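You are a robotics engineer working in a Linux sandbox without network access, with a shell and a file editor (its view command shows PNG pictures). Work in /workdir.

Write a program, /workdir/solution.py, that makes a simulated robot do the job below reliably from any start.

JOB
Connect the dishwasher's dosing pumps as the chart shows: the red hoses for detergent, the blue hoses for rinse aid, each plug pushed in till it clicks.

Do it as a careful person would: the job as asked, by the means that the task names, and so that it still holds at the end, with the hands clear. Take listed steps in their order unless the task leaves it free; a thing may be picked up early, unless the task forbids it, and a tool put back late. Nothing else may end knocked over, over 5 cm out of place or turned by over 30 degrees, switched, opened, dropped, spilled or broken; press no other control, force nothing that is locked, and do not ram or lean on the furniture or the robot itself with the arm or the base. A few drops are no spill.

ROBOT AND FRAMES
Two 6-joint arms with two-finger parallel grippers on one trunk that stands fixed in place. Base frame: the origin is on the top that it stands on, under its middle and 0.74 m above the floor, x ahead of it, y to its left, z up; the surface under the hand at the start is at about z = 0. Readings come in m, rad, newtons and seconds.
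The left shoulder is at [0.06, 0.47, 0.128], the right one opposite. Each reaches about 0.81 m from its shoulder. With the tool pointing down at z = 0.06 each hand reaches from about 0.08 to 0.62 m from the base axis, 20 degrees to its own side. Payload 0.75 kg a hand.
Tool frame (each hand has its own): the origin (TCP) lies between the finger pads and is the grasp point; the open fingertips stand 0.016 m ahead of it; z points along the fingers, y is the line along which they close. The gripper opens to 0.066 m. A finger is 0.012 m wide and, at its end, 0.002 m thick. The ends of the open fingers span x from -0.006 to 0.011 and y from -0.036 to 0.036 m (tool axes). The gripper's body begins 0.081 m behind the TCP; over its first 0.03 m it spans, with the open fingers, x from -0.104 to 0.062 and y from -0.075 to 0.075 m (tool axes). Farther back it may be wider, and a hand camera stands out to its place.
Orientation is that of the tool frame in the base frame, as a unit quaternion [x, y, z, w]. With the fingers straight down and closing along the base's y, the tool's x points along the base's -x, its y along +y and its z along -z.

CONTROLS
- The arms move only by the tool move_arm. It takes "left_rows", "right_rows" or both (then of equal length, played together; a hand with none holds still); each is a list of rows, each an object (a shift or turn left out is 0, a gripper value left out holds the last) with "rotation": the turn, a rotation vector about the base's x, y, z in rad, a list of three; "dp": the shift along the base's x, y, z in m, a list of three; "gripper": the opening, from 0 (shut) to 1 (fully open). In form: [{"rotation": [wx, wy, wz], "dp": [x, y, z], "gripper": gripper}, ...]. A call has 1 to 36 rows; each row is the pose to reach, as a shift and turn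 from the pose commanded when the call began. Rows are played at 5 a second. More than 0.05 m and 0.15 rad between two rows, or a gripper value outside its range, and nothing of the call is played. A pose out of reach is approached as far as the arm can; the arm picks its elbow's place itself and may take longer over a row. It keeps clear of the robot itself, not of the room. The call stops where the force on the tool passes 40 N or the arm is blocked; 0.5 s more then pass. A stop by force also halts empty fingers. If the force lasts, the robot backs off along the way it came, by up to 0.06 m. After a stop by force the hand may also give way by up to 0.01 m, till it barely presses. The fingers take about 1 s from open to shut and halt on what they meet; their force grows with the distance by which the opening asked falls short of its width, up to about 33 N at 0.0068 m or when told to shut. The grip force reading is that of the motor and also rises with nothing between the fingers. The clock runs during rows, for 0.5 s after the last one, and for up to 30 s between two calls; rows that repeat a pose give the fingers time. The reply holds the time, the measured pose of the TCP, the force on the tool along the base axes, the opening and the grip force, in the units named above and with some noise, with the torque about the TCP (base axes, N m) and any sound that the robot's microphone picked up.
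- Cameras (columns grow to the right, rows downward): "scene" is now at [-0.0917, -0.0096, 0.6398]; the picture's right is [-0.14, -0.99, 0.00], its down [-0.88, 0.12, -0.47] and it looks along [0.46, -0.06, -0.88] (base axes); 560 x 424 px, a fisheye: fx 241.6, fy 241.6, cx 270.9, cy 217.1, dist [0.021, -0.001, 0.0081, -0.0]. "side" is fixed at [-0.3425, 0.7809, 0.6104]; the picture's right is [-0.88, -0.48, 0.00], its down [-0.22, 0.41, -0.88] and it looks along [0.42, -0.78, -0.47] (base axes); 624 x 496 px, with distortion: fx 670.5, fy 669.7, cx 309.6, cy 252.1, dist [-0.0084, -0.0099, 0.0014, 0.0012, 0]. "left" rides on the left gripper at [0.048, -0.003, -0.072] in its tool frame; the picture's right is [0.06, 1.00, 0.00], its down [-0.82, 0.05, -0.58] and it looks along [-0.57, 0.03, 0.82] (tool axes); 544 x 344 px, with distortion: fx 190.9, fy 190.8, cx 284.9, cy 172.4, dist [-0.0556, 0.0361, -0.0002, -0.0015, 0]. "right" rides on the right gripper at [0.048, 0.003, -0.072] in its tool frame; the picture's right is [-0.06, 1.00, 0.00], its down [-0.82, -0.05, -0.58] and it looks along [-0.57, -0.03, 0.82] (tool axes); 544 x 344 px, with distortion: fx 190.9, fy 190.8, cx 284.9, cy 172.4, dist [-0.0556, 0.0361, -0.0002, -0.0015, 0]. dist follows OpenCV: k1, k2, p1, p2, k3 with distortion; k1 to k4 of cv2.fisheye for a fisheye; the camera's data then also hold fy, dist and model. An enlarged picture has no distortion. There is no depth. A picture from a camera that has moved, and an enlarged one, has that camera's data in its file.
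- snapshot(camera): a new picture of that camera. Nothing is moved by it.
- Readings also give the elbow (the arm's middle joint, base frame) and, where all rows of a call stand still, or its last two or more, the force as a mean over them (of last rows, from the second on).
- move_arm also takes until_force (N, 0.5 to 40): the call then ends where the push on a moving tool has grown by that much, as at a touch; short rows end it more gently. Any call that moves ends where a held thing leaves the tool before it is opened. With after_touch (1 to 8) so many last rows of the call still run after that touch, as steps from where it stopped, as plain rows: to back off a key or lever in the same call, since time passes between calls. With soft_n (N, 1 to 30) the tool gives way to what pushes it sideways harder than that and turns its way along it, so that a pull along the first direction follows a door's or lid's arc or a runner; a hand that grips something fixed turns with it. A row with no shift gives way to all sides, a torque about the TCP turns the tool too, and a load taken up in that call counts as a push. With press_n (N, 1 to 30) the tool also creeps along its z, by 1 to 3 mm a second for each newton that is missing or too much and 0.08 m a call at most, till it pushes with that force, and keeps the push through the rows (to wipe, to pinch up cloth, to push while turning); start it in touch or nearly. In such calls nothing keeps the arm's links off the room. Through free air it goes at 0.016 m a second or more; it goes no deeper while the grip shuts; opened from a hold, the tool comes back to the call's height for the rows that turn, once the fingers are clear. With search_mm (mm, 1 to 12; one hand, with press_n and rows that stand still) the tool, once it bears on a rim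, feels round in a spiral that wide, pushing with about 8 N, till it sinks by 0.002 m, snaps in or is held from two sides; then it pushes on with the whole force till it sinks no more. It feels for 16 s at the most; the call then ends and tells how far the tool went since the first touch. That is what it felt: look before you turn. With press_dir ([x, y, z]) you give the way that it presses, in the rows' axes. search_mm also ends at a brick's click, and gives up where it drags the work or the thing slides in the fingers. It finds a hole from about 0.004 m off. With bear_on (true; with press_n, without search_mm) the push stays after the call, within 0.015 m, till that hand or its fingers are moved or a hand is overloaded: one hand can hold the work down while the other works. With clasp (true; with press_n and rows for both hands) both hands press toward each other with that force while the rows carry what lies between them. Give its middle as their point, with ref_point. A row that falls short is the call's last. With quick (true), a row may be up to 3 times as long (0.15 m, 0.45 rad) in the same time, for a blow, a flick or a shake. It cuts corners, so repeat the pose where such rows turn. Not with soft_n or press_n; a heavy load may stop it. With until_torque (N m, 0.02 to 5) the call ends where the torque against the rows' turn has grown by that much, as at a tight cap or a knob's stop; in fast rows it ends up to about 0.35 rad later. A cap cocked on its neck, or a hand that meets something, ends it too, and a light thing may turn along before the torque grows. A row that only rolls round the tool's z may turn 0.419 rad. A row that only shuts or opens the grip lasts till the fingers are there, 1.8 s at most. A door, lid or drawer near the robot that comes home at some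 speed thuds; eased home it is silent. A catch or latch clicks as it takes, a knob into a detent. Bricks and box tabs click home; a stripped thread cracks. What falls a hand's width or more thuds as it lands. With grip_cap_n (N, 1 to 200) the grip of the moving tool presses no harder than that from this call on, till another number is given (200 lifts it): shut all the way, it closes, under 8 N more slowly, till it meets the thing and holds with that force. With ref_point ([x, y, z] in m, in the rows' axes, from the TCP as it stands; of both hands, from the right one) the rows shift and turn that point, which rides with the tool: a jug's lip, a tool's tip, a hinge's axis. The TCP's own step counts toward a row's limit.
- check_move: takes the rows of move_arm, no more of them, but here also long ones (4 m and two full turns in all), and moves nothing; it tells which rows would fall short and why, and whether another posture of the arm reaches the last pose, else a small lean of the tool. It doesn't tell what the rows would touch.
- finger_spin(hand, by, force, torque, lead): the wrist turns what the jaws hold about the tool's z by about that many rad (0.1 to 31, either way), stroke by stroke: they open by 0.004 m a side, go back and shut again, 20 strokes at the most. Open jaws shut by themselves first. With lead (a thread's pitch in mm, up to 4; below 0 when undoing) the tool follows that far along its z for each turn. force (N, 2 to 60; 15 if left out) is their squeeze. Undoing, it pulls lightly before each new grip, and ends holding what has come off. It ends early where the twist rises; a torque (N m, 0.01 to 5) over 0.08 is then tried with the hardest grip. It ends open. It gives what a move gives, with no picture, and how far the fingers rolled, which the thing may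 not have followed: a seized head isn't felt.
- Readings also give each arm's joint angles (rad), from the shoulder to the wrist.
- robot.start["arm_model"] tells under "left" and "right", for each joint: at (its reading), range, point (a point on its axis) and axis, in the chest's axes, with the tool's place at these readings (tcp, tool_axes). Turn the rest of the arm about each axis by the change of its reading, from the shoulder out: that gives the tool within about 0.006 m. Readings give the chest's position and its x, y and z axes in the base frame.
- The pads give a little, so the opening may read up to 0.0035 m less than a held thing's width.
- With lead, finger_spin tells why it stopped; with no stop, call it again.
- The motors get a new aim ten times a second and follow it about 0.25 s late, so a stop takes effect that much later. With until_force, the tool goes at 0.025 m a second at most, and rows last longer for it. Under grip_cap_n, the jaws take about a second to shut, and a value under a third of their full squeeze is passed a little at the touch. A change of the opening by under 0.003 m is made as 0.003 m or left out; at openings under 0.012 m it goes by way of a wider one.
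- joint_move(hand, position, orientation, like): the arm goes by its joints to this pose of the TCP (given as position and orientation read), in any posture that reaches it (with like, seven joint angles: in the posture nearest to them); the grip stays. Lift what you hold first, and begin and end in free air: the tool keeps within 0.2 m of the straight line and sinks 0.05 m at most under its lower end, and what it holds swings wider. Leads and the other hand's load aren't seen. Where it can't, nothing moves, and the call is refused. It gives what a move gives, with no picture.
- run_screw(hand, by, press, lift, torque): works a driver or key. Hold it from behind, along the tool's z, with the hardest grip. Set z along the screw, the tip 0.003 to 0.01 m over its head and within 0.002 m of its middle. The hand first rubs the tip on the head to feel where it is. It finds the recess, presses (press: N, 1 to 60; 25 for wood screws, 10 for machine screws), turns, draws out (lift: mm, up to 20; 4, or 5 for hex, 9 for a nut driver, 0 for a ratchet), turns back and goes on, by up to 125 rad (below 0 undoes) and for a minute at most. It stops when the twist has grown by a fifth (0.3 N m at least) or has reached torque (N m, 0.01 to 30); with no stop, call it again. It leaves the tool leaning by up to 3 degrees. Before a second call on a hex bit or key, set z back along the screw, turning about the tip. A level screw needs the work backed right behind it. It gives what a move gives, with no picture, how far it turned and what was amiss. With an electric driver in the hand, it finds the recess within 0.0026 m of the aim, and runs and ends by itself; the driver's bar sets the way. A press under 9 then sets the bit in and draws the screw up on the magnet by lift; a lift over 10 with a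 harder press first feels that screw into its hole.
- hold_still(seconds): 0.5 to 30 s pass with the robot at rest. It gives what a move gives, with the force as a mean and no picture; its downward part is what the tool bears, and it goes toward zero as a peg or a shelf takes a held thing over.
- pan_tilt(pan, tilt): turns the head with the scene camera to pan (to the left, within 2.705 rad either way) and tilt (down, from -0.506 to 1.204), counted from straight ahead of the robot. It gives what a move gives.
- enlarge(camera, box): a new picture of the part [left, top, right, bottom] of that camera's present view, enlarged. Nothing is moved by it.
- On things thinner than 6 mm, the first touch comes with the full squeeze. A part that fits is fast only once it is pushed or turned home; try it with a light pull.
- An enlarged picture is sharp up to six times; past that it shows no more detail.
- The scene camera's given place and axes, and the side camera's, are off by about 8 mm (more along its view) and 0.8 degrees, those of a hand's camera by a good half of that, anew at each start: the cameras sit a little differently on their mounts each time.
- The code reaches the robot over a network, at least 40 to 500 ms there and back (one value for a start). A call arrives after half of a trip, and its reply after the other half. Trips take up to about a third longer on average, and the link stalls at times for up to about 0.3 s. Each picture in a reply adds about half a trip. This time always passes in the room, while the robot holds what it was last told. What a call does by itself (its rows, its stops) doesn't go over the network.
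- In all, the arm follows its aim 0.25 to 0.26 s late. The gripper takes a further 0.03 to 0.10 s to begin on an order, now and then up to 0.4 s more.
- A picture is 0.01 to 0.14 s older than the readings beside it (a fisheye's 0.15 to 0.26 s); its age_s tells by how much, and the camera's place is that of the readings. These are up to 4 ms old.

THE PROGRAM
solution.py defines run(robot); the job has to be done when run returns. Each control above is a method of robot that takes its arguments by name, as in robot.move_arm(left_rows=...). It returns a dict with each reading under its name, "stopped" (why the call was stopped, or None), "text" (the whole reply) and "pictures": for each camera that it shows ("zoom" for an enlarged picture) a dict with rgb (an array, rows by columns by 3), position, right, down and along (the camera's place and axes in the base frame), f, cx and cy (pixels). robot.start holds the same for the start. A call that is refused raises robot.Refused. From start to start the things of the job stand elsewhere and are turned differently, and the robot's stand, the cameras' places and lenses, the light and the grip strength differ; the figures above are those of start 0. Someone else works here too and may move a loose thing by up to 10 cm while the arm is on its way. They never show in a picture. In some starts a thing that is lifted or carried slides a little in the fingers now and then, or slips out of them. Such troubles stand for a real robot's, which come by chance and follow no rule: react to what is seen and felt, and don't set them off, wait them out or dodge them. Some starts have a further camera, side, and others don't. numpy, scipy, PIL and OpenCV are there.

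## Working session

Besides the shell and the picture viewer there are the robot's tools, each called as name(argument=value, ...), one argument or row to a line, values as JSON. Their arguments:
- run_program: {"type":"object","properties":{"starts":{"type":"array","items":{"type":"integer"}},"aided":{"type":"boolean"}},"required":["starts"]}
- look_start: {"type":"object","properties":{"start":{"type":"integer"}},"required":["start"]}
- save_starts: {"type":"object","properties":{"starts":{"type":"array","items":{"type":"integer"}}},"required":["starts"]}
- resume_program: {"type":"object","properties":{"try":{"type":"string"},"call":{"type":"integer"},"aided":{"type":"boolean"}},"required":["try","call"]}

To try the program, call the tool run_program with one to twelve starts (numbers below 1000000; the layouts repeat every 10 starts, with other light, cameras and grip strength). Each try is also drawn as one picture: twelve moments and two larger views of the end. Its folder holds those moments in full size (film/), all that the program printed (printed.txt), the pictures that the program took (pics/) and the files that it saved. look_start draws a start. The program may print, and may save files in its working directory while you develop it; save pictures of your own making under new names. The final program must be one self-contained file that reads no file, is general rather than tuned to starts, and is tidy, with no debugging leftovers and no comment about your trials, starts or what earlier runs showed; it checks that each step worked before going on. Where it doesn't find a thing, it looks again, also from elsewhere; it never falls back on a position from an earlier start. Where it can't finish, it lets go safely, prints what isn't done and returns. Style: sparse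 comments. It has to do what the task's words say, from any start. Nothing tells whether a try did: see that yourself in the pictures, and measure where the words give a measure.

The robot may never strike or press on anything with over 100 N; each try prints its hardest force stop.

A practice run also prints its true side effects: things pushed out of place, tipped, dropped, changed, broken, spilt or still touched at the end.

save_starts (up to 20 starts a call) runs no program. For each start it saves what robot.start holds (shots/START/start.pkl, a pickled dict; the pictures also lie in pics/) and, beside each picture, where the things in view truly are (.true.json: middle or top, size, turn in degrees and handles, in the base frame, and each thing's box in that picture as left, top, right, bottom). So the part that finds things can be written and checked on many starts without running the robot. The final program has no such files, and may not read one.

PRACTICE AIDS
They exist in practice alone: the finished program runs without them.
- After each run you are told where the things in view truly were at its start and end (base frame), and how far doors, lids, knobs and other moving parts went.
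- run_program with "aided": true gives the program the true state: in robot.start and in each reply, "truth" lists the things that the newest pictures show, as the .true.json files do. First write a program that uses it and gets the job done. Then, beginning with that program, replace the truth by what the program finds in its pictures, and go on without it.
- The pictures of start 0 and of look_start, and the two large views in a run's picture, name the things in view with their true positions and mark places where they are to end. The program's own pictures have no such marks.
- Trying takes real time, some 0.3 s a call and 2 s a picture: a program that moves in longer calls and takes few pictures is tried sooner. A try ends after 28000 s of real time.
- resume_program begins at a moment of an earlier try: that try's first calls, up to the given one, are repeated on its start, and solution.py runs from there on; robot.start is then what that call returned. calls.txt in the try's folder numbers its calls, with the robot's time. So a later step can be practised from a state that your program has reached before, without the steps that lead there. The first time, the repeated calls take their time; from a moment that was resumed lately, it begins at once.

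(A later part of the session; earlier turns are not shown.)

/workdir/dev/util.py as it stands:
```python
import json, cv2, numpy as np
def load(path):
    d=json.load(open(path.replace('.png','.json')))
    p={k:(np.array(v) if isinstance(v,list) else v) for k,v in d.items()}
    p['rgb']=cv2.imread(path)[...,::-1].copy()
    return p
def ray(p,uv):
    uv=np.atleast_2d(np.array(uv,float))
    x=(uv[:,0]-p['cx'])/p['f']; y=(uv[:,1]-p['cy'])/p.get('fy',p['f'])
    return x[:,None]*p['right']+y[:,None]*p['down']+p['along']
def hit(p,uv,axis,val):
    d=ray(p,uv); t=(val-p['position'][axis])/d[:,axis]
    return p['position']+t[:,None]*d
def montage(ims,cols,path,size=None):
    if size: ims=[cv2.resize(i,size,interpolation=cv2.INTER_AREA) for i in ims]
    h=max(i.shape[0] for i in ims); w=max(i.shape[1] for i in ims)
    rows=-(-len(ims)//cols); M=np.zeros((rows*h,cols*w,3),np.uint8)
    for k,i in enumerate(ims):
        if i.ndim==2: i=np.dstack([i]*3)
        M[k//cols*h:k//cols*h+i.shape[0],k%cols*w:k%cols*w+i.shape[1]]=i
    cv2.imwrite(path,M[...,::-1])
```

```bash
cd /workdir && cat src/c_arm.py src/d_hand.py
```

```text
def difference(a, b):
    return np.append(a[:3, 3] - b[:3, 3], turn_vector(a[:3, :3] @ b[:3, :3].T))


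def moved(frame, step):
    step = np.append(step, np.zeros(3))
    return pose(frame[:3, 3] + step[:3], turn(step[3:6]) @ frame[:3, :3])


class Arm:
    """One arm. Its joints are soft and stick, so each aim leads its joint by the width of that play."""

    JOINTS = [0, 1, 3, 4, 5, 6]
    STIFFNESS = np.array([150, 300, 250, 80, 70, 10])

    def __init__(self, robot, side):
        self.robot, self.side = robot, side
        model = robot.start["arm_model"][side]
        chest = np.array(robot.start["chest position"])
        self.rest = np.array(model["at"])[self.JOINTS]
        self.hinges = np.array(model["point"])[self.JOINTS] + chest
        self.axes = unit(np.array(model["axis"])[self.JOINTS])
        self.rest_tcp = np.array(model["tcp"]) + chest
        self.read(robot.start)
        self.aim, self.sag = self.tool, np.zeros(6)

    def read(self, reply):
        self.tool = pose(reply[self.side + "_position"],
                         Rotation.from_quat(reply[self.side + "_orientation"]).as_matrix())
        self.joints = np.array(reply[self.side + "_joint angles"])[self.JOINTS]
        self.width = reply[self.side + "_width"]
        self.force = np.array(reply[self.side + "_wrist_force"])
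        self.stopped, self.heard = reply.get("stopped"), str(reply.get("heard", ""))

    def jacobian(self, joints):
        frame, axes, hinges = np.eye(4), [], []
        for axis, hinge, angle in zip(self.axes, self.hinges, joints - self.rest):
            axes.append(frame[:3, :3] @ axis)
            hinges.append(apply(frame, hinge))
            frame = frame @ nudge(np.append(np.zeros(3), axis * angle), hinge)
        return np.vstack([np.cross(axes, apply(frame, self.rest_tcp) - np.array(hinges)).T, np.transpose(axes)])

    def play(self, tool):
        reach = np.linalg.norm(tool[:2, 3] - self.hinges[0, :2])
        return np.array([0.0025, 0.003 + 0.028 * reach, 0.007, 0.002, 0.003, 0.001])

    def rows(self, aims):
        steps = [difference(aim, self.aim) for aim in aims]
        return [{"dp": step[:3].tolist(), "rotation": step[3:].tolist()} for step in steps]

    def send(self, aims, gripper=None):
        for first in range(0, len(aims), 36):
            rows = self.rows(aims[first:first + 36])
            if gripper is not None:
                rows[0]["gripper"] = gripper
            self.read(self.robot.move_arm(**{self.side + "_rows": rows}))
            self.aim = aims[first:first + 36][-1]
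            if self.stopped:
                self.aim, self.sag = self.tool, np.zeros(6)
                break

    def go(self, goals, gripper=None, pace=0.03):
        place, joints, aims = self.tool, self.joints, []
        for goal in goals:
            whole = difference(goal, place)
            count = int(max(np.linalg.norm(whole[:3]) / pace, np.linalg.norm(whole[3:]) / 0.1)) + 1
            for _ in range(count):
                change = np.linalg.lstsq(self.jacobian(joints), whole / count, rcond=0.005)[0]
                place, joints = moved(place, whole / count), joints + change
                way = np.sign(change) * (abs(change) > 0.0008)
                aims.append(moved(place, self.sag + self.jacobian(joints) @ (way * self.play(place))))
        before = self.joints
        self.send(aims + aims[-1:], gripper)
        if not self.stopped:
            jacobian, play = self.jacobian(self.joints), self.play(self.tool)
            lead, sag = np.linalg.solve(jacobian, np.column_stack([difference(self.aim, self.tool), self.sag])).T
            went = (abs(self.joints - before) > 0.001) & (way != 0)
            self.sag = jacobian @ np.where(went, lead - way * play, np.clip(sag, lead - play, lead + play))

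    def press(self, force, point, mend):
        """Adds a force at a point, by the lead that each joint needs for it, and shifts the aim by mend."""
        jacobian = self.jacobian(self.joints)
        wrench = np.append(force, np.cross(point - self.tool[:3, 3], force))
        step = jacobian @ (jacobian.T @ wrench / self.STIFFNESS) + mend
        self.send([moved(self.aim, step * share) for share in (0.5, 1, 1)])

    def relax(self):
        step = difference(moved(self.tool, self.sag), self.aim)
        self.send([moved(self.aim, step * share) for share in (0.35, 0.7, 1)])

    def grip(self, opening):
        self.send([self.aim] * 2, opening)


def facing(yaw, tilt):
    """The axes of a hand that points down, leant forward by tilt and turned by yaw."""
    return turn(yaw * Z) @ turn(-tilt * Y) @ np.diag([-1.0, 1, -1])


def heading(frame):
    return np.arctan2(frame[1, 0], frame[0, 0])


class Hand:
    """An arm with its camera. Poses are in the rig's frame, and sights of the rig correct the readings."""

    def __init__(self, robot, side):
        self.robot, self.side, self.arm = robot, side, Arm(robot, side)
        self.lens = Picture(robot.start["pictures"][side])
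        self.mount = inverse(self.arm.tool) @ self.lens.camera
        self.tool_view = inverse(self.mount)
        self.rig, self.error = np.eye(4), np.zeros(6)
        self.held = None

    @property
    def pose(self):
        return moved(inverse(self.rig) @ self.arm.tool, self.error)

    @property
    def view(self):
        return self.tool_view @ inverse(self.pose)

    def reading(self, goal):
        return self.rig @ moved(goal, -self.error)

    def go(self, *goals, gripper=None, within=np.inf, pace=0.03):
        """Passes through the goals, and tells whether it got to the last."""
        for _ in range(4):
            self.arm.go([self.reading(goal) for goal in goals], gripper, pace)
            goals, gripper = goals[-1:], None
            miss = np.linalg.norm(difference(goals[0], self.pose)[:3])
            if miss < within or self.arm.stopped:
                break
        return not self.arm.stopped and miss < within + 0.003

    def shoot(self, around=None, half=0.5):
        """A picture from the hand, whole or enlarged around a place."""
        if around is None:
            picture = Picture(self.robot.snapshot(camera=self.side)["pictures"][self.side])
        else:
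            half = half * np.array([1, 0.63]) * self.lens.focal
            middle = np.clip(self.lens.pixels(apply(self.view, around)), half, self.lens.size - half)
            box = [int(v) for v in (*(middle - half), *(middle + half))]
            picture = Picture(self.robot.enlarge(camera=self.side, box=box)["pictures"]["zoom"])
        self.arm.tool = picture.camera @ inverse(self.mount)
        return picture

    def fingers(self):
        return [apply(self.tool_view, outline) for outline in finger_outlines(self.arm.width)]

    def find_fingers(self):
        pictures = [self.shoot(), self.shoot(self.pose[:3, 3], 0.45)]
        edges, lens = finger_edges(self.arm.width), np.array([0.0476, self.mount[1, 3], -0.071])
        view = inverse(pose(lens, self.mount[:3, :3]))
        start = search_view(pictures[0], edges, view, lens, step_grid(*[(0.012, 0.002)] * 3, 0, 0, 0), 2)
        fit = fit_view(pictures, lambda _: edges, view, lens, [0.004] * 3 + [0.006] * 3, [0.03, 0.015, 0.006],
                       start=start)
        if fit.share > 0.55:
            self.tool_view = fit.view
        return fit.share > 0.55

    def find_rig(self, pictures, doubt):
        view, pivot, outlines = self.view, self.pose[:3, 3], self.fingers()
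        if self.held is not None:
            outlines.append(apply(self.tool_view @ self.held, plug_outline(self.tool_view @ self.held)))
        far, hidden = 0.08 - pivot[0], behind(outlines)
        edges = RIG_EDGES[abs(RIG_EDGES[:, 0, 1] - pivot[1]) < 1.3 * far]
        spacing = min(0.01 * far, doubt / 3)
        steps = step_grid((doubt / 2, doubt / 4), (2 * doubt, spacing), (2 * doubt, spacing), 0, 0, 0)
        start = search_view(pictures[0], edges, view, pivot, steps, 1.3, hidden)
        fit = fit_view(pictures, lambda _: edges, view, pivot, [doubt] * 3 + [3 * doubt] * 3,
                       [0.015, 0.01, 0.007, 0.005, 0.003], hidden, start)
        found = fit.share > 0.4 and fit.count > 30
        if found:
            self.error = difference(inverse(fit.view) @ self.tool_view, inverse(self.rig) @ self.arm.tool)
        return found

    def find_plug(self, picture, colour, guess, spread, search):
        """The pose of a plug near a guess, or None."""
        view, hidden, origin = self.view @ guess, behind(self.fingers(), 0), np.zeros(3)
        start = search_view(picture, plug_edges(view, colour), view, origin, step_grid(*search),
                            0.007 * picture.focal[0], hidden)
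        fit = fit_view([picture], lambda v: plug_edges(v, colour), view, origin, spread,
                       [0.025, 0.015, 0.01, 0.005, 0.005], hidden, start)
        return inverse(self.view) @ fit.view if fit.share > 0.45 else None
```

```bash
cd /workdir && cat src/e_scene.py src/f_job.py
```

```text
def find_rig_from_head(whole, closer):
    """The rig's pose in the head camera's frame."""
    view, origin = inverse(whole.camera) @ pose([0.28, 0, 0]), np.zeros(3)
    steps = step_grid((0.11, 0.005), (0.09, 0.005), 0, 0, 0, (0.15, 0.03))
    view = view @ nudge(search_view(whole, RIG_EDGES_FROM_ABOVE[::4], view, origin, steps, 1.5), origin)
    return fit_view(closer, lambda _: RIG_EDGES_FROM_ABOVE, view, origin, [0.02] * 6,
                    [0.02, 0.02, 0.01, 0.01, 0.005, 0.005, 0.003])


def tint(rgb, colour):
    """How surely each pixel has the hoses' colour, from 0 to 1."""
    red, green, blue = np.moveaxis(np.log(rgb + 8), -1, 0)
    lead = red - np.maximum(green, blue) - 0.4 if colour == "red" else blue - red - 0.35
    return np.float32(np.clip(lead / 0.35, 0, 1))


class Plan:
    """The top in front of the rig as seen from above, a cell to each millimetre."""

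    CORNER, SHAPE = np.array([-0.47, -0.5]), (500, 1000)

    def __init__(self, pictures, view):
        self.view = view
        cells = np.dstack([*np.indices(self.SHAPE), np.full(self.SHAPE, 1000 * PLUG_Z)])
        places = apply(view, cells / 1000 + [*self.CORNER, 0])
        self.rgb = np.zeros(self.SHAPE + (3,), np.float32)
        for picture in pictures:
            pixels = picture.pixels(places)
            self.rgb = np.where(picture.inside(pixels)[..., None], sample(picture.smooth, pixels), self.rgb)
        self.tints = {colour: tint(self.rgb, colour) for colour in COLOURS}

    def at(self, image, places):
        return sample(image, 1000 * (np.asarray(places)[..., :2] - self.CORNER)[..., ::-1])

    def crowding(self, plug):
        """How much lies where the fingers would come down beside a plug."""
        places = np.stack(np.meshgrid(np.arange(-16, 8), np.r_[-16:-10, 11:17], 0), -1) / 1000
        return self.at(sum(self.tints.values()), apply(plug, places)).mean()

    def flattened(self, place):
        """Where a raised point shows on the plan."""
        eye = inverse(self.view)[:3, 3]
        return eye + (place - eye) * (eye[2] - PLUG_Z) / (eye[2] - place[2])

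    def plugs(self, colour, most):
        """Lying plugs as (likeness, pose), the likeliest first."""
        image = self.tints[colour] * (np.arange(self.SHAPE[0]) / 1000 + self.CORNER[0] < -0.002)[:, None]
        across, along = np.meshgrid(np.arange(-36, 37), np.arange(-36, 37))
        yaws, scores = np.radians(np.arange(0, 360, 6)), []
        for yaw in yaws:
            x, y = along * np.cos(yaw) + across * np.sin(yaw), abs(across * np.cos(yaw) - along * np.sin(yaw))
            half = np.interp(x, [-34, -25, -24, -16], [2.5, 2.5, 4, 7])
            parts = ((0.45, (x > -22) & (x < 9) & (y < half) & (y > 3)), (0.2, (abs(x + 7) < 16) & (y <= 3)),
                     (0.35, (x > -34) & (x < -23) & (y < half)), (-0.35, (x > 13) & (x < 21) & (y < 7)),
                     (-0.5, (x > -30) & (x < 13) & (y > half + 2.5) & (y < half + 6)))
            scores.append(cv2.filter2D(image, -1, np.float32(sum(w * part / part.sum() for w, part in parts))))
        best, which, found = np.max(scores, 0), np.argmax(scores, 0), []
        while len(found) < most and best.max() > 0.6:
            cell = np.unravel_index(best.argmax(), best.shape)
            yaw = yaws[which[cell]]
            found.append((best[cell], pose([*(np.array(cell) / 1000 + self.CORNER), PLUG_Z], turn(yaw * Z))))
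            ends = [np.round(cell + k * np.array([np.cos(yaw), np.sin(yaw)])).astype(int)[::-1] for k in (-22, 12)]
            cv2.line(best, *map(tuple, ends), 0, 17)
        return found

    def trace(self, colour, plug, others):
        """For each other plug, the cost and the course of the best hose from this plug to it."""
        image = cv2.GaussianBlur(self.tints[colour], (0, 0), 1.5)
        rears = [self.flattened(apply(p, -PLUG_HALF * X))[:2] for p in [plug] + others]
        courses, yaws, costs = np.array([rears[:1]]), np.array([heading(plug) + np.pi]), np.zeros(1)
        bends, best = np.linspace(-0.4, 0.4, 9), [(np.inf, None)] * len(others)
        for length in np.arange(0.005, 1.15 * HOSE_LENGTH, 0.005):
            yaws = (yaws[:, None] + bends).ravel()
            heads = np.repeat(courses[:, -1], len(bends), 0) + 0.005 * np.column_stack([np.cos(yaws), np.sin(yaws)])
            costs = (costs[:, None] + 4 * bends**2).ravel() + np.clip(1 - self.at(image, heads) / 0.85, 0, 1)
            order = np.argsort(costs)
            cells = np.round(np.column_stack([heads / 0.002, yaws % (2 * np.pi) / 0.2])[order]) @ [1e6, 1e3, 1]
            keep = order[np.sort(np.unique(cells, return_index=True)[1])[:2500]]
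            courses = np.concatenate([courses[keep // len(bends)], heads[keep, None]], 1)
            yaws, costs = yaws[keep], costs[keep]
            for i, other in enumerate(others):
                total = (costs + ((courses[:, -1] - rears[i + 1])**2).sum(1) / 0.004**2
                         + 10 * (1 - np.cos(yaws - heading(other))) + ((length - HOSE_LENGTH) / 0.012)**2)
                if total.min() < best[i][0]:
                    best[i] = total.min(), courses[total.argmin()]
        return best

    def pairs(self, colour, plugs):
        """The plugs two by two as the hoses join them, each pair with its hose's cost and course."""
        links = {}
        for i in range(len(plugs) - 1):
            for j, link in enumerate(self.trace(colour, plugs[i], plugs[i + 1:]), i + 1):
                links[i, j] = link
        ways = [way for way in combinations(links, len(plugs) // 2) if len(set(sum(way, ()))) == 2 * len(way)]
        return {pair: links[pair] for pair in min(ways, key=lambda way: sum(min(links[p][0], 60) for p in way))}


TILT = np.radians(35)
SEATED = 0.014
HEAD_BOXES = ([85, 110, 290, 335], [250, 110, 455, 335])


def grasp(tilt):
    """The hand's pose in the frame of the plug that it takes, its fingertips just clear of the top."""
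    axes = facing(0, tilt)
    return pose(np.array([-0.008, 0, -0.0058]) - axes @ [0.0087, 0, 0.0154], axes)


def seated(y):
    return pose([SEATED - PLUG_HALF, y, PORT_Z])


def loop(a, b):
    """Roughly where a hose comes to lie between two ports."""
    angles = np.linspace(0, np.pi, 40)
    depth = np.sqrt((HOSE_LENGTH / 2.2)**2 - ((a - b) / 2)**2)
    return np.column_stack([-0.034 - depth * np.sin(angles)**0.7, (a + b) / 2 + (a - b) / 2 * np.cos(angles)])


class Job:
    def __init__(self, robot):
        self.robot = robot
        self.hands = {"red": Hand(robot, "left"), "blue": Hand(robot, "right")}
        self.done = {"red": [], "blue": []}
        self.ready = set()

    def park(self, hand):
        home = pose([0.2, hand.arm.hinges[0, 1], 0.3], facing(0, 0.3))
        over = moved(hand.pose, max(0, 0.14 - hand.pose[2, 3]) * np.array([-0.3, 0, 1]))
        hand.go(over, inverse(hand.rig) @ home)

    def head_pictures(self):
        return [Picture(self.robot.enlarge(camera="scene", box=box)["pictures"]["zoom"]) for box in HEAD_BOXES]

    def prepare(self):
        for hand in self.hands.values():
            self.park(hand)
        self.robot.pan_tilt(pan=0, tilt=1.15)
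        whole = Picture(self.robot.snapshot(camera="scene")["pictures"]["scene"])
        fit = find_rig_from_head(whole, self.head_pictures())
        self.head_view, rig, along = fit.view, whole.camera @ fit.view, whole.camera[:3, 2]
        rig = pose(rig[:3, 3] - along * rig[2, 3] / along[2], turn(heading(rig) * Z))
        for hand in self.hands.values():
            hand.rig = rig
            hand.find_fingers()

    def line_up(self, colour):
        """Sets a hand's readings right by a first sight of its pump."""
        hand, y = self.hands[colour], np.mean([y for _, y in CHART[colour][1:3]])
        for back, doubt in ((0.11, 0.015), (0.06, 0.003)):
            goal = pose([-back, y, 0.03 + 0.8 * back], facing(0, TILT))
            hand.go(goal, gripper=1, within=0.008)
            hand.find_rig([hand.shoot(), hand.shoot([0, y, 0.065], 0.6)], doubt)
        self.park(hand)

    def choose(self):
        """The next plug and its port."""
        plan = self.plan = Plan(self.head_pictures(), self.head_view)
        loose = {c: [p for likeness, p in plan.plugs(c, 4 - len(self.done[c])) if likeness > 0.76] for c in COLOURS}
        options = []
        for colour, plugs in loose.items():
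            done, ports = self.done[colour], [y for _, y in CHART[colour]]
            links = [link for link in (ports[:2], ports[2:]) if not set(link) <= set(done)]
            if not plugs or not links:
                continue
            if len(done) % 2:
                port = next(y for link in links if done[-1] in link for y in link if y != done[-1])
                costs = [cost for cost, _ in plan.trace(colour, seated(done[-1]), plugs)]
                options.append((-10, colour, plugs[np.argmin(costs)], port))
                continue
            for pair in plan.pairs(colour, plugs) if len(plugs) > 1 else ():
                ends = sorted((plugs[i] for i in pair), key=lambda p: p[1, 3])
                rest = [p for ps in loose.values() for p in ps if not any(p is end for end in ends)]
                for link in links:
                    course = loop(*link)
                    covers = sum(np.exp(-(((course - p[:2, 3])**2).sum(1).min() / 0.03**2)) for p in rest)
                    astray = abs(np.mean(link) - np.mean([p[1, 3] for p in ends]))
                    for end, port in zip(ends, sorted(link)):
                        travel = np.linalg.norm(end[:2, 3] - [-0.03, port])
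                        options.append((0.1 * covers + 2 * astray + 0.3 * travel + plan.crowding(end), colour, end, port))
        return min(options, key=lambda option: option[0])[1:] if options else None

    def pick(self, colour, plug):
        hand, hold = self.hands[colour], grasp(TILT)
        if not hand.go(moved(plug @ hold, 0.1 * Z), moved(plug @ hold, 0.03 * Z), gripper=0.45, within=0.004):
            return False
        for height, search in ((0.005, (0.01, 0.002)), (0, (0.004, 0.002))):
            plug = hand.find_plug(hand.shoot(plug[:3, 3], 0.45), colour, plug,
                                  [0.006, 0.006, 0.002, 0.01, 0.015, 0.08], [search, search, 0, 0, 0, (0.1, 0.05)])
            if plug is None or not hand.go(moved(plug @ hold, height * Z), within=0.002 if height else 0.0012):
                return False
        hand.arm.grip(0)
        hand.held = inverse(hand.pose) @ plug
        hand.held[1, 3] = 0
        return self.check_grip(colour)

    def check_grip(self, colour):
        hand = self.hands[colour]
        if not 0.012 < hand.arm.width < 0.0165:
            return False
        guess = hand.pose @ hand.held
        plug = hand.find_plug(hand.shoot(guess[:3, 3], 0.3), colour, guess, [0.002, 0.0005, 0.001, 0.01, 0.02, 0.015],
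                              [(0.006, 0.001), (0.001, 0.001), (0.003, 0.001), 0, (0.15, 0.05), 0])
        if plug is not None:
            hand.held = inverse(hand.pose) @ plug
        return plug is not None

    def insert(self, colour, y):
        hand, port = self.hands[colour], np.array([0, y, PORT_Z])

        def at(depth, aside=(0, 0)):
            return pose(port + [depth - PLUG_HALF, *aside]) @ inverse(hand.held)

        def depth():
            return apply(hand.pose @ hand.held, PLUG_HALF * X)[0]

        def sight(doubt):
            return self.check_grip(colour) and hand.find_rig([hand.shoot(port + 0.018 * Z, 0.6)], doubt)

        start = hand.pose
        lifted = moved(start, [min(0, at(-0.03)[0, 3] - start[0, 3]), 0, 0.045])
        hand.go(lifted, moved(at(-0.035), 0.012 * Z), at(-0.03), within=0.004, pace=0.02)
        if not sight(0.004):
            return False
        for attempt in range(6):
            hand.go(at(-0.014), within=0.0015)
            if not sight(0.0015):
                return False
            hand.go(at(-0.002), within=0.0007)
            sag = hand.arm.sag
            for aside in ((0, 0), (0, 0), (0, 0.001), (0.001, -0.0005), (-0.001, -0.0005)):
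                hand.go(at(depth() + 0.003, aside))
                if depth() > 0.004:
                    break
            hand.arm.sag = sag
            clicked = depth() > 0.004 and self.push(hand)
            hand.arm.relax()
            if clicked:
                return True
        return False

    def push(self, hand):
        line = hand.pose
        for _ in range(12):
            mend = (0.7 * difference(line, hand.pose) * [0, 1, 1, 1, 1, 1]).reshape(2, 3) @ hand.rig[:3, :3].T
            hand.arm.press(4 * hand.rig[:3, 0], apply(hand.arm.tool @ hand.held, 0.02 * X), mend.ravel())
            if hand.arm.heard:
                return True
            if hand.arm.stopped or np.linalg.norm(hand.arm.force) > 36:
                break
        return False

    def let_go(self, hand):
        hand.arm.grip(0.45)
        hand.held = None
        hand.go(moved(hand.pose, [-0.012, 0, 0.03]), pace=0.015)

    def set_down(self, hand):
        plug = hand.pose @ hand.held
        down = pose([min(plug[0, 3], -0.08), plug[1, 3], PLUG_Z + 0.002], turn(heading(plug) * Z)) @ inverse(hand.held)
        hand.go(moved(down, (plug[2, 3] - PLUG_Z) * Z), moved(down, 0.008 * Z), pace=0.015)
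        hand.go(down)

    def work(self):
        self.prepare()
        for colour in COLOURS:
            self.line_up(colour)
        for _ in range(14):
            choice = self.choose()
            if choice is None:
                break
            colour, plug, port = choice
            hand = self.hands[colour]
            if self.pick(colour, plug):
                if self.insert(colour, port):
                    self.done[colour].append(port)
                else:
                    self.set_down(hand)
            self.let_go(hand)
            self.park(hand)


def run(robot):
    Job(robot).work()
```

```bash
cd /workdir && cat dev/dbg.py dev/tap.py dev/m.py build.py
```

```text
import io, functools, traceback
OUT = io.StringIO(); SHORT = []
def P(*a): print(f'[{len(LOG)-1}]', *a, file=OUT)
_fit = fit_view; LAST = {}; KEEP = []
def fit_view(pictures, edges_of, *a, **k):
    f = _fit(pictures, edges_of, *a, **k); LAST['fit'] = f
    im = overlay(pictures[-1], f.view, edges_of(f.view))[::-1, ::-1, ::-1]
    cv2.imwrite(f'ov_{len(LOG)-1:03d}.jpg', im)
    return f
def truth_near(hand, p):
    try:
        T = [t for t in hand.robot.last.get('truth', []) if 'plug' in t['name']]
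        q = apply(hand.rig, p[:3, 3]); t = min(T, key=lambda t: np.linalg.norm(q - t['centre']))
        return f"truth {t['centre']} {t['yaw']+90} {t['tilt']}"
    except Exception: return ''
def wrap(cls, name, after):
    f = getattr(cls, name)
    @functools.wraps(f)
    def g(self, *a, **k):
        r = f(self, *a, **k); after(self, r, *a, **k); return r
    setattr(cls, name, g)
def tipof(h): 
    p = h.pose @ h.held; t = apply(p, PLUG_HALF * X); y = min((y for c in CHART.values() for _, y in c), key=lambda y: abs(y - t[1]))
    return (t - [0, y, PORT_Z]) * 1000
def a_go(h, r, *goals, **k):
    P(' go', h.side, goals[-1][:3, 3] * 1000, 'miss', difference(h.pose, goals[-1])[:3] * 1000, 'F', h.arm.force, r, h.arm.stopped or '', h.arm.heard, '' if h.held is None else f'tip {tipof(h)}')
wrap(Hand, 'go', a_go)
wrap(Hand, 'find_fingers', lambda h, r: P('fingers', r, ff(LAST['fit'])))
wrap(Hand, 'find_rig', lambda h, r, *a: P('rig', r, h.error * 1000, ff(LAST['fit']), '' if h.held is None else f'tip {tipof(h)}'))
wrap(Hand, 'find_plug', lambda h, r, *a: P('plug', None if r is None else mm(r) + truth_near(h, r), ff(LAST['fit'])))
wrap(Job, 'check_grip', lambda j, r, c: P('grip', r, j.hands[c].arm.width, mm(grasp(TILT) @ j.hands[c].held)))
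def a_press(arm, r, *a):
    h = next(h for h in JOB.hands.values() if h.arm is arm); P('  press', tipof(h), arm.force, arm.heard, arm.stopped or '')
wrap(Arm, 'press', a_press)
def a_choose(j, r):
    P('CHOOSE', r and (r[0], mm(r[1]), *r[2:])); SHORT.append(f'\n{len(LOG)-1}:' + (f'{r[0][0]}{r[1][:2,3]*1000}>{r[2]}' if r else 'none'))
    im = np.ascontiguousarray(j.plan.rgb.astype('u1')); px = lambda p: np.round(1000 * (np.asarray(p)[..., :2] - Plan.CORNER)[..., ::-1]).astype(np.int32)
    if r: cv2.arrowedLine(im, tuple(px(r[1][:3, 3])), tuple(px([0, r[2]])), (0, 255, 0), 1)
    cv2.imwrite(f'plan_{len(LOG)-1:03d}.jpg', im[::-1, ::-1, ::-1])
wrap(Job, 'choose', a_choose)
wrap(Plan, 'plugs', lambda p, r, c, n: P('plugs', c, [(round(float(a), 2), str(q[:2, 3] * 1000), round(np.degrees(heading(q)))) for a, q in r]))
wrap(Plan, 'trace', lambda p, r, *a: P('trace', [round(float(c)) for c, _ in r]))
for n in ('pick', 'insert', 'push'):
    wrap(Job, n, lambda j, r, *a, n=n: (P(n.upper(), r), SHORT.append(f'{n}={int(bool(r))}')))
_init = Job.__init__
def init(self, robot):
    global JOB; JOB = self; _init(self, robot)
Job.__init__ = init
_run = run
def run(robot):
    try: _run(Tap(robot))
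    except Exception: traceback.print_exc(file=OUT); print(traceback.format_exc()[-600:])
    finally:
        dump(); open('dbg.txt', 'w').write(OUT.getvalue()); print(' '.join(SHORT).replace('pick=1 push=1 insert=1','ok').replace('\n','|')[-900:])


import pickle, time
np.set_printoptions(precision=1, suppress=True, linewidth=200)
LOG = []
class Tap:
    def __init__(self, robot):
        self._r = robot; self.start = robot.start; self.Refused = robot.Refused; self.last = robot.start
        LOG.append(('start', {}, {k: v for k, v in robot.start.items() if k != 'pictures'}))
    def __getattr__(self, name):
        f = getattr(self._r, name)
        def call(**kw):
            r = f(**kw); self.last = r
            LOG.append((name, kw, {k: v for k, v in r.items() if k != 'pictures'}))
            return r
        return call
def dump():
    pickle.dump(LOG, open('log.pkl', 'wb'))
def ori(yaw, tilt):
    return turn(Z*np.radians(yaw)) @ turn(-Y*np.radians(tilt)) @ np.diag([-1., 1, -1])
def overlay(pic,view,edges,k=1,gamma=0.7):
    im=cv2.resize((255*(pic.rgb/255)**gamma).astype('u1'),None,fx=k,fy=k,interpolation=cv2.INTER_CUBIC)
    for u,v in (pic.pixels(apply(view,edges[:,0]))+0.5)*k-0.5:
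        if abs(u)<5000 and abs(v)<5000: cv2.circle(im,(int(u*16),int(v*16)),8,(0,255,0),-1,cv2.LINE_AA,4)
    return im
def mm(f): return f'{f[:3,3]*1000}{np.degrees(turn_vector(f[:3,:3]))}'
def ff(f): return f'(share {f.share:.2f} n {f.count:.0f} sd {f.doubt[:3]*1000}{np.degrees(f.doubt[3:])})'
import sys,glob; sys.path.insert(0,'dev')
from util import *
fs=[]; d=None
for a in sys.argv[2:]:
    if '_start' in a: d='runs/'+a; continue
    if '-' in a and a[0].isdigit():
        lo,hi=map(int,a.split('-')); fs+=[f for f in sorted(glob.glob(d+'/ov_*.jpg')) if lo<=int(f[-7:-4])<=hi]
    elif a[0]=='p': fs+=sorted(glob.glob(d+'/plan_*.jpg')) if a=='p' else glob.glob(d+f'/plan_{int(a[1:]):03d}.jpg')
    elif a[0]=='r': fs+=glob.glob(d+f'/pics/{int(a[1:]):03d}_*.png')
    else: fs+=glob.glob(d+f'/ov_{int(a):03d}.jpg')
ims=[]
for f in fs:
    im=cv2.imread(f)[...,::-1]
    if 'plan' in f: im=cv2.resize(im[:400,80:920],None,fx=0.65,fy=0.65,interpolation=cv2.INTER_AREA)
    im=np.ascontiguousarray(im); cv2.putText(im,f.split('start')[1].replace('.jpg',''),(4,14),0,0.5,(255,255,0)); ims.append(im)
montage(ims,int(sys.argv[1]),'pics/a.png')
import sys,glob
parts=sorted(glob.glob('/workdir/src/*.py'))
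if len(sys.argv)>1: parts+=['/workdir/dev/tap.py']+[f'/workdir/dev/{a}.py' for a in sys.argv[1:]]
text=''.join(open(p).read() for p in parts)
compile(text,'solution','exec'); open('/workdir/solution.py','w').write(text)
open('/workdir/dev/sol.py','w').write(''.join(open(p).read() for p in sorted(glob.glob('/workdir/src/*.py'))))
```

```bash
cd /workdir && for s in 0 1 5 2; do echo == $s; head -24 runs/015_start$s/dbg.txt | cut -c1-230; done
```

```text
== 0
[1]  go left [200. 470. 300.] miss [-2.7  0.5  5.6] F [ 5.3 -2.6  7.7] True   
[2]  go right [ 200. -470.  300.] miss [-0.1 -2.9  8.3] F [6.1 2.8 7.2] True   
[8] fingers True (share 0.82 n 179 sd [0.2 0.3 0.2][0.2 0.1 0.1])
[10] fingers True (share 0.86 n 194 sd [0.2 0.4 0.2][0.2 0.1 0.1])
[11]  go left [-110.  172.  118.] miss [ 0.7  2.9 -5. ] F [-0.8 10.8  0.1] True   
[13] rig True [ 9.4  7.1  1.5 12.  11.9 20.7] (share 0.60 n 389 sd [0.3 0.1 0.3][0.  0.2 0.1]) 
[14]  go left [-60. 172.  78.] miss [ 0.5  1.8 -0.2] F [-1.8 -2.3  6.7] True   
[16] rig True [ 9.3  7.3  1.4 10.9 13.3 18.2] (share 0.66 n 333 sd [0.2 0.1 0.2][0.  0.2 0.1]) 
[17]  go left [-102.8  447.3  300. ] miss [-0.4 -3.8  3.7] F [ -0.5  -0.8 -10. ] True   
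[18]  go right [-110. -172.  118.] miss [-2.3 -1.5 -6. ] F [ -0.2 -11.5   0.5] True   
[20] rig True [  2.9  -2.4  -4.1  14.3  46.7 -24.5] (share 0.59 n 433 sd [0.4 0.2 0.4][0.  0.2 0.1]) 
[21]  go right [ -60. -172.   78.] miss [-1.  -0.8 -1. ] F [-1.   3.   6.6] True   
[23] rig True [  3.8  -3.2  -3.6  16.8  52.1 -26.6] (share 0.63 n 359 sd [0.2 0.1 0.2][0.  0.2 0.1]) 
[24]  go right [-106.5 -492.7  300. ] miss [0.6 3.1 7. ] F [ -0.4   2.3 -10.6] True   
[26] plugs red [(1.0, '[-115.   80.]', -12), (0.98, '[-99. 150.]', -12), (0.97, '[-79. 257.]', 18), (0.96, '[-96. 327.]', 18)]
[26] plugs blue [(0.99, '[ -88. -380.]', -24), (0.98, '[ -57. -315.]', -24), (0.98, '[-53. -22.]', -6), (0.97, '[-48.  50.]', -6)]
[26] trace [2, 23, 322]
[26] trace [37, 9]
[26] trace [3]
[26] trace [3, 2841, 4985]
[26] trace [3087, 5154]
[26] trace [3]
[26] CHOOSE ('red', '[-96.  327.    7.4][ 0.  0. 18.]', 0.33)
[28]  go left [-105.2  324.    49.2] miss [-1.   0.7  0.4] F [-1.1 -1.   7.3] True   
== 1
[1]  go left [200. 470. 300.] miss [-0.6  1.4  3.9] F [ 7.2 -1.8  8.2] True   
[2]  go right [ 200. -470.  300.] miss [-0.9 -2.   8.6] F [6.7 1.3 6.6] True   
[8] fingers True (share 0.84 n 189 sd [0.2 0.3 0.2][0.2 0.1 0.1])
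[10] fingers True (share 0.85 n 191 sd [0.2 0.3 0.2][0.1 0.1 0.1])
[11]  go left [-110.  172.  118.] miss [-0.6  2.2 -1.9] F [-0.4 11.  -0.5] True   
[13] rig False [0. 0. 0. 0. 0. 0.] (share 0.19 n 143 sd [0.8 0.2 0.6][0.1 0.4 0.1]) 
[14]  go left [-60. 172.  78.] miss [-0.4  0.3 -0.2] F [-1.  -1.2  6.3] True   
[16] rig False [0. 0. 0. 0. 0. 0.] (share 0.07 n 40 sd [0.5 0.4 0.4][0.2 0.3 0.2]) 
[17]  go left [-96.5 444.3 300. ] miss [-0.7 -2.1  4.1] F [ -6.6  -3.5 -11.8] True   
[18]  go right [-110. -172.  118.] miss [-1.2 -3.1 -3.7] F [  0.5 -12.9  -0.7] True   
[20] rig False [0. 0. 0. 0. 0. 0.] (share 0.39 n 243 sd [0.8 0.4 0.4][0.1 0.3 0.1]) 
[21]  go right [ -60. -172.   78.] miss [-1.4  0.5 -0.7] F [-1.9  2.2  5.2] True   
[23] rig False [0. 0. 0. 0. 0. 0.] (share 0.40 n 187 sd [0.3 0.2 0.2][0.1 0.2 0.1]) 
[24]  go right [-109.8 -495.6  300. ] miss [-1.8  2.3  5.7] F [ -3.6   2.2 -11.9] True   
[26] plugs red [(1.0, '[-101.   62.]', 0), (0.99, '[-102.  134.]', 0), (0.98, '[-93. 264.]', 18), (0.97, '[-113.  334.]', 18)]
[26] plugs blue [(1.0, '[ -56. -339.]', 0), (1.0, '[ -56. -267.]', 0), (0.96, '[ -92. -113.]', 30), (0.96, '[-127.  -50.]', 30)]
[26] trace [2, 515, 1599]
[26] trace [1227, 2171]
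[26] trace [2]
[26] trace [4, 642, 1598]
[26] trace [1189, 1954]
[26] trace [9]
[26] CHOOSE ('red', '[-102.   134.     7.4][0. 0. 0.]', 0.145)
[28]  go left [-111.7  134.    49.2] miss [ 0.2  1.3 -3.1] F [ 0.7  0.8 -9.1] True   
== 5
[1]  go left [200.  469.8 300. ] miss [-1.3  4.2  2. ] F [ 4.7 -3.2  9.2] True   
[2]  go right [ 200.  -470.2  300. ] miss [-1.5 -0.9  6. ] F [6.3 2.1 8.6] True   
[8] fingers True (share 0.80 n 192 sd [0.2 0.3 0.2][0.2 0.1 0.1])
[10] fingers True (share 0.85 n 187 sd [0.2 0.4 0.2][0.2 0.1 0.1])
[11]  go left [-110.  172.  118.] miss [ 0.6  0.9 -1.5] F [-0.5 10.5 -0.1] True   
[13] rig False [0. 0. 0. 0. 0. 0.] (share 0.35 n 264 sd [0.5 0.3 0.4][0.1 0.2 0.1]) 
[14]  go left [-60. 172.  78.] miss [-1.6  0.5 -0.4] F [-1.6 -0.5  5.2] True   
[16] rig False [0. 0. 0. 0. 0. 0.] (share 0.15 n 77 sd [0.6 0.4 0.3][0.1 0.4 0.2]) 
[17]  go left [-118.4  447.4  300. ] miss [-2.4 -4.8  5.8] F [ -4.9  -3.5 -10.7] True   
[18]  go right [-110. -172.  118.] miss [ 0.3 -4.5 -4.4] F [ -1.  -13.1  -0.4] True   
[20] rig True [ 13.8 -20.2  -5.1 -21.6  54.5 -18.6] (share 0.43 n 294 sd [0.5 0.4 0.4][0.1 0.2 0.1]) 
[21]  go right [ -60. -172.   78.] miss [ 0.2 -1.8  1.2] F [ -3.  -12.4   0.5] True   
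[23] rig True [ 19.9 -18.5  -4.3 -31.6  67.4 -48.6] (share 0.60 n 344 sd [0.2 0.1 0.2][0.  0.2 0.1]) 
[24]  go right [-110.7 -492.6  300. ] miss [0.6 5.8 6.7] F [ 1.7  1.9 -9.9] True   
[26] plugs red [(0.99, '[-39.  85.]', -6), (0.99, '[-72. 255.]', 18), (0.98, '[-50. 186.]', 18), (0.98, '[-45.  13.]', -6)]
[26] plugs blue [(1.0, '[-48. -35.]', 12), (0.99, '[ -44. -104.]', 12), (0.9, '[-139. -261.]', -6), (0.86, '[-154. -284.]', -48)]
[26] trace [308, 47, 2]
[26] trace [3, 312]
[26] trace [311]
[26] trace [3, 468, 524]
[26] trace [718, 767]
[26] trace [3]
[26] CHOOSE ('red', '[-50.  186.    7.4][ 0.  0. 18.]', 0.199)
[28]  go left [-59.2 183.   49.2] miss [-0.1  1.6 -1.3] F [ 2.6 -0.4 -9.3] True   
== 2
[1]  go left [200. 470. 300.] miss [-0.1  3.9  4.6] F [ 6.9 -1.6  6.7] True   
[2]  go right [ 200. -470.  300.] miss [-0.8 -1.7  6.9] F [ 5.  -2.1  9.2] True   
[8] fingers True (share 0.84 n 182 sd [0.2 0.4 0.2][0.2 0.1 0.1])
[10] fingers True (share 0.88 n 170 sd [0.1 0.3 0.1][0.2 0.1 0.1])
[11]  go left [-110.  172.  118.] miss [-1.7 -0.2 -3.6] F [-0.2  9.7  0.3] True   
[13] rig False [0. 0. 0. 0. 0. 0.] (share 0.39 n 351 sd [0.4 0.2 0.3][0.  0.2 0.1]) 
[14]  go left [-60. 172.  78.] miss [-0.   1.8  0.5] F [-1.8 -1.3  4.7] True   
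[16] rig False [0. 0. 0. 0. 0. 0.] (share 0.09 n 50 sd [0.7 0.5 0.6][0.1 0.5 0.3]) 
[17]  go left [-100.6  458.3  300. ] miss [ 1.3 -4.8  1.3] F [-3.8 -3.6 -9.9] True   
[18]  go right [-110. -172.  118.] miss [-0.2 -3.7 -2.3] F [ -0.1 -12.2   0.4] True   
[20] rig True [  8.3  -9.2   1.3  24.5 -15.9 -13.7] (share 0.48 n 339 sd [0.4 0.2 0.3][0.1 0.2 0.1]) 
[21]  go right [ -60. -172.   78.] miss [-0.3  0.5 -0.2] F [-3.5 -8.3  1.3] True   
[23] rig True [  8.6  -7.6   1.1  18.8  -5.6 -23.6] (share 0.72 n 357 sd [0.2 0.1 0.1][0.  0.1 0.1]) 
[24]  go right [-107.6 -481.6  300. ] miss [-0.2  4.3  1.4] F [ 1.9  3.4 -8.9] True   
[26] plugs red [(1.0, '[-163.   16.]', -18), (0.99, '[-193.  192.]', 12), (0.99, '[-139.   84.]', -18), (0.99, '[-208.  263.]', 12)]
[26] plugs blue [(0.99, '[-126. -308.]', 12), (0.99, '[-139. -237.]', 12), (0.98, '[ -68. -139.]', 12), (0.97, '[-81. -68.]', 12)]
[26] trace [14, 3, 272]
[26] trace [36, 2]
[26] trace [138]
[26] trace [3, 315, 1074]
[26] trace [1083, 2172]
[26] trace [4]
[26] CHOOSE ('blue', '[-81.  -68.    7.4][ 0.  0. 12.]', -0.03)
[28]  go right [-90.5 -70.   49.2] miss [-0.1  0.6  1.3] F [ 0.2 -4.3 -7.3] True   
```

```bash
cd /workdir && python3 dev/m.py 4 015_start1 12-24 015_start5 12-24 015_start2 12-24; ls runs/015_start1 | head -30
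```

```text
calls.txt
dbg.txt
film
film.png
log.pkl
ov_006.jpg
ov_008.jpg
ov_010.jpg
ov_013.jpg
ov_016.jpg
ov_020.jpg
ov_023.jpg
ov_029.jpg
ov_032.jpg
ov_035.jpg
ov_037.jpg
ov_038.jpg
ov_048.jpg
ov_051.jpg
ov_055.jpg
ov_057.jpg
ov_058.jpg
ov_068.jpg
ov_070.jpg
ov_073.jpg
ov_075.jpg
ov_076.jpg
ov_086.jpg
ov_089.jpg
ov_092.jpg
```

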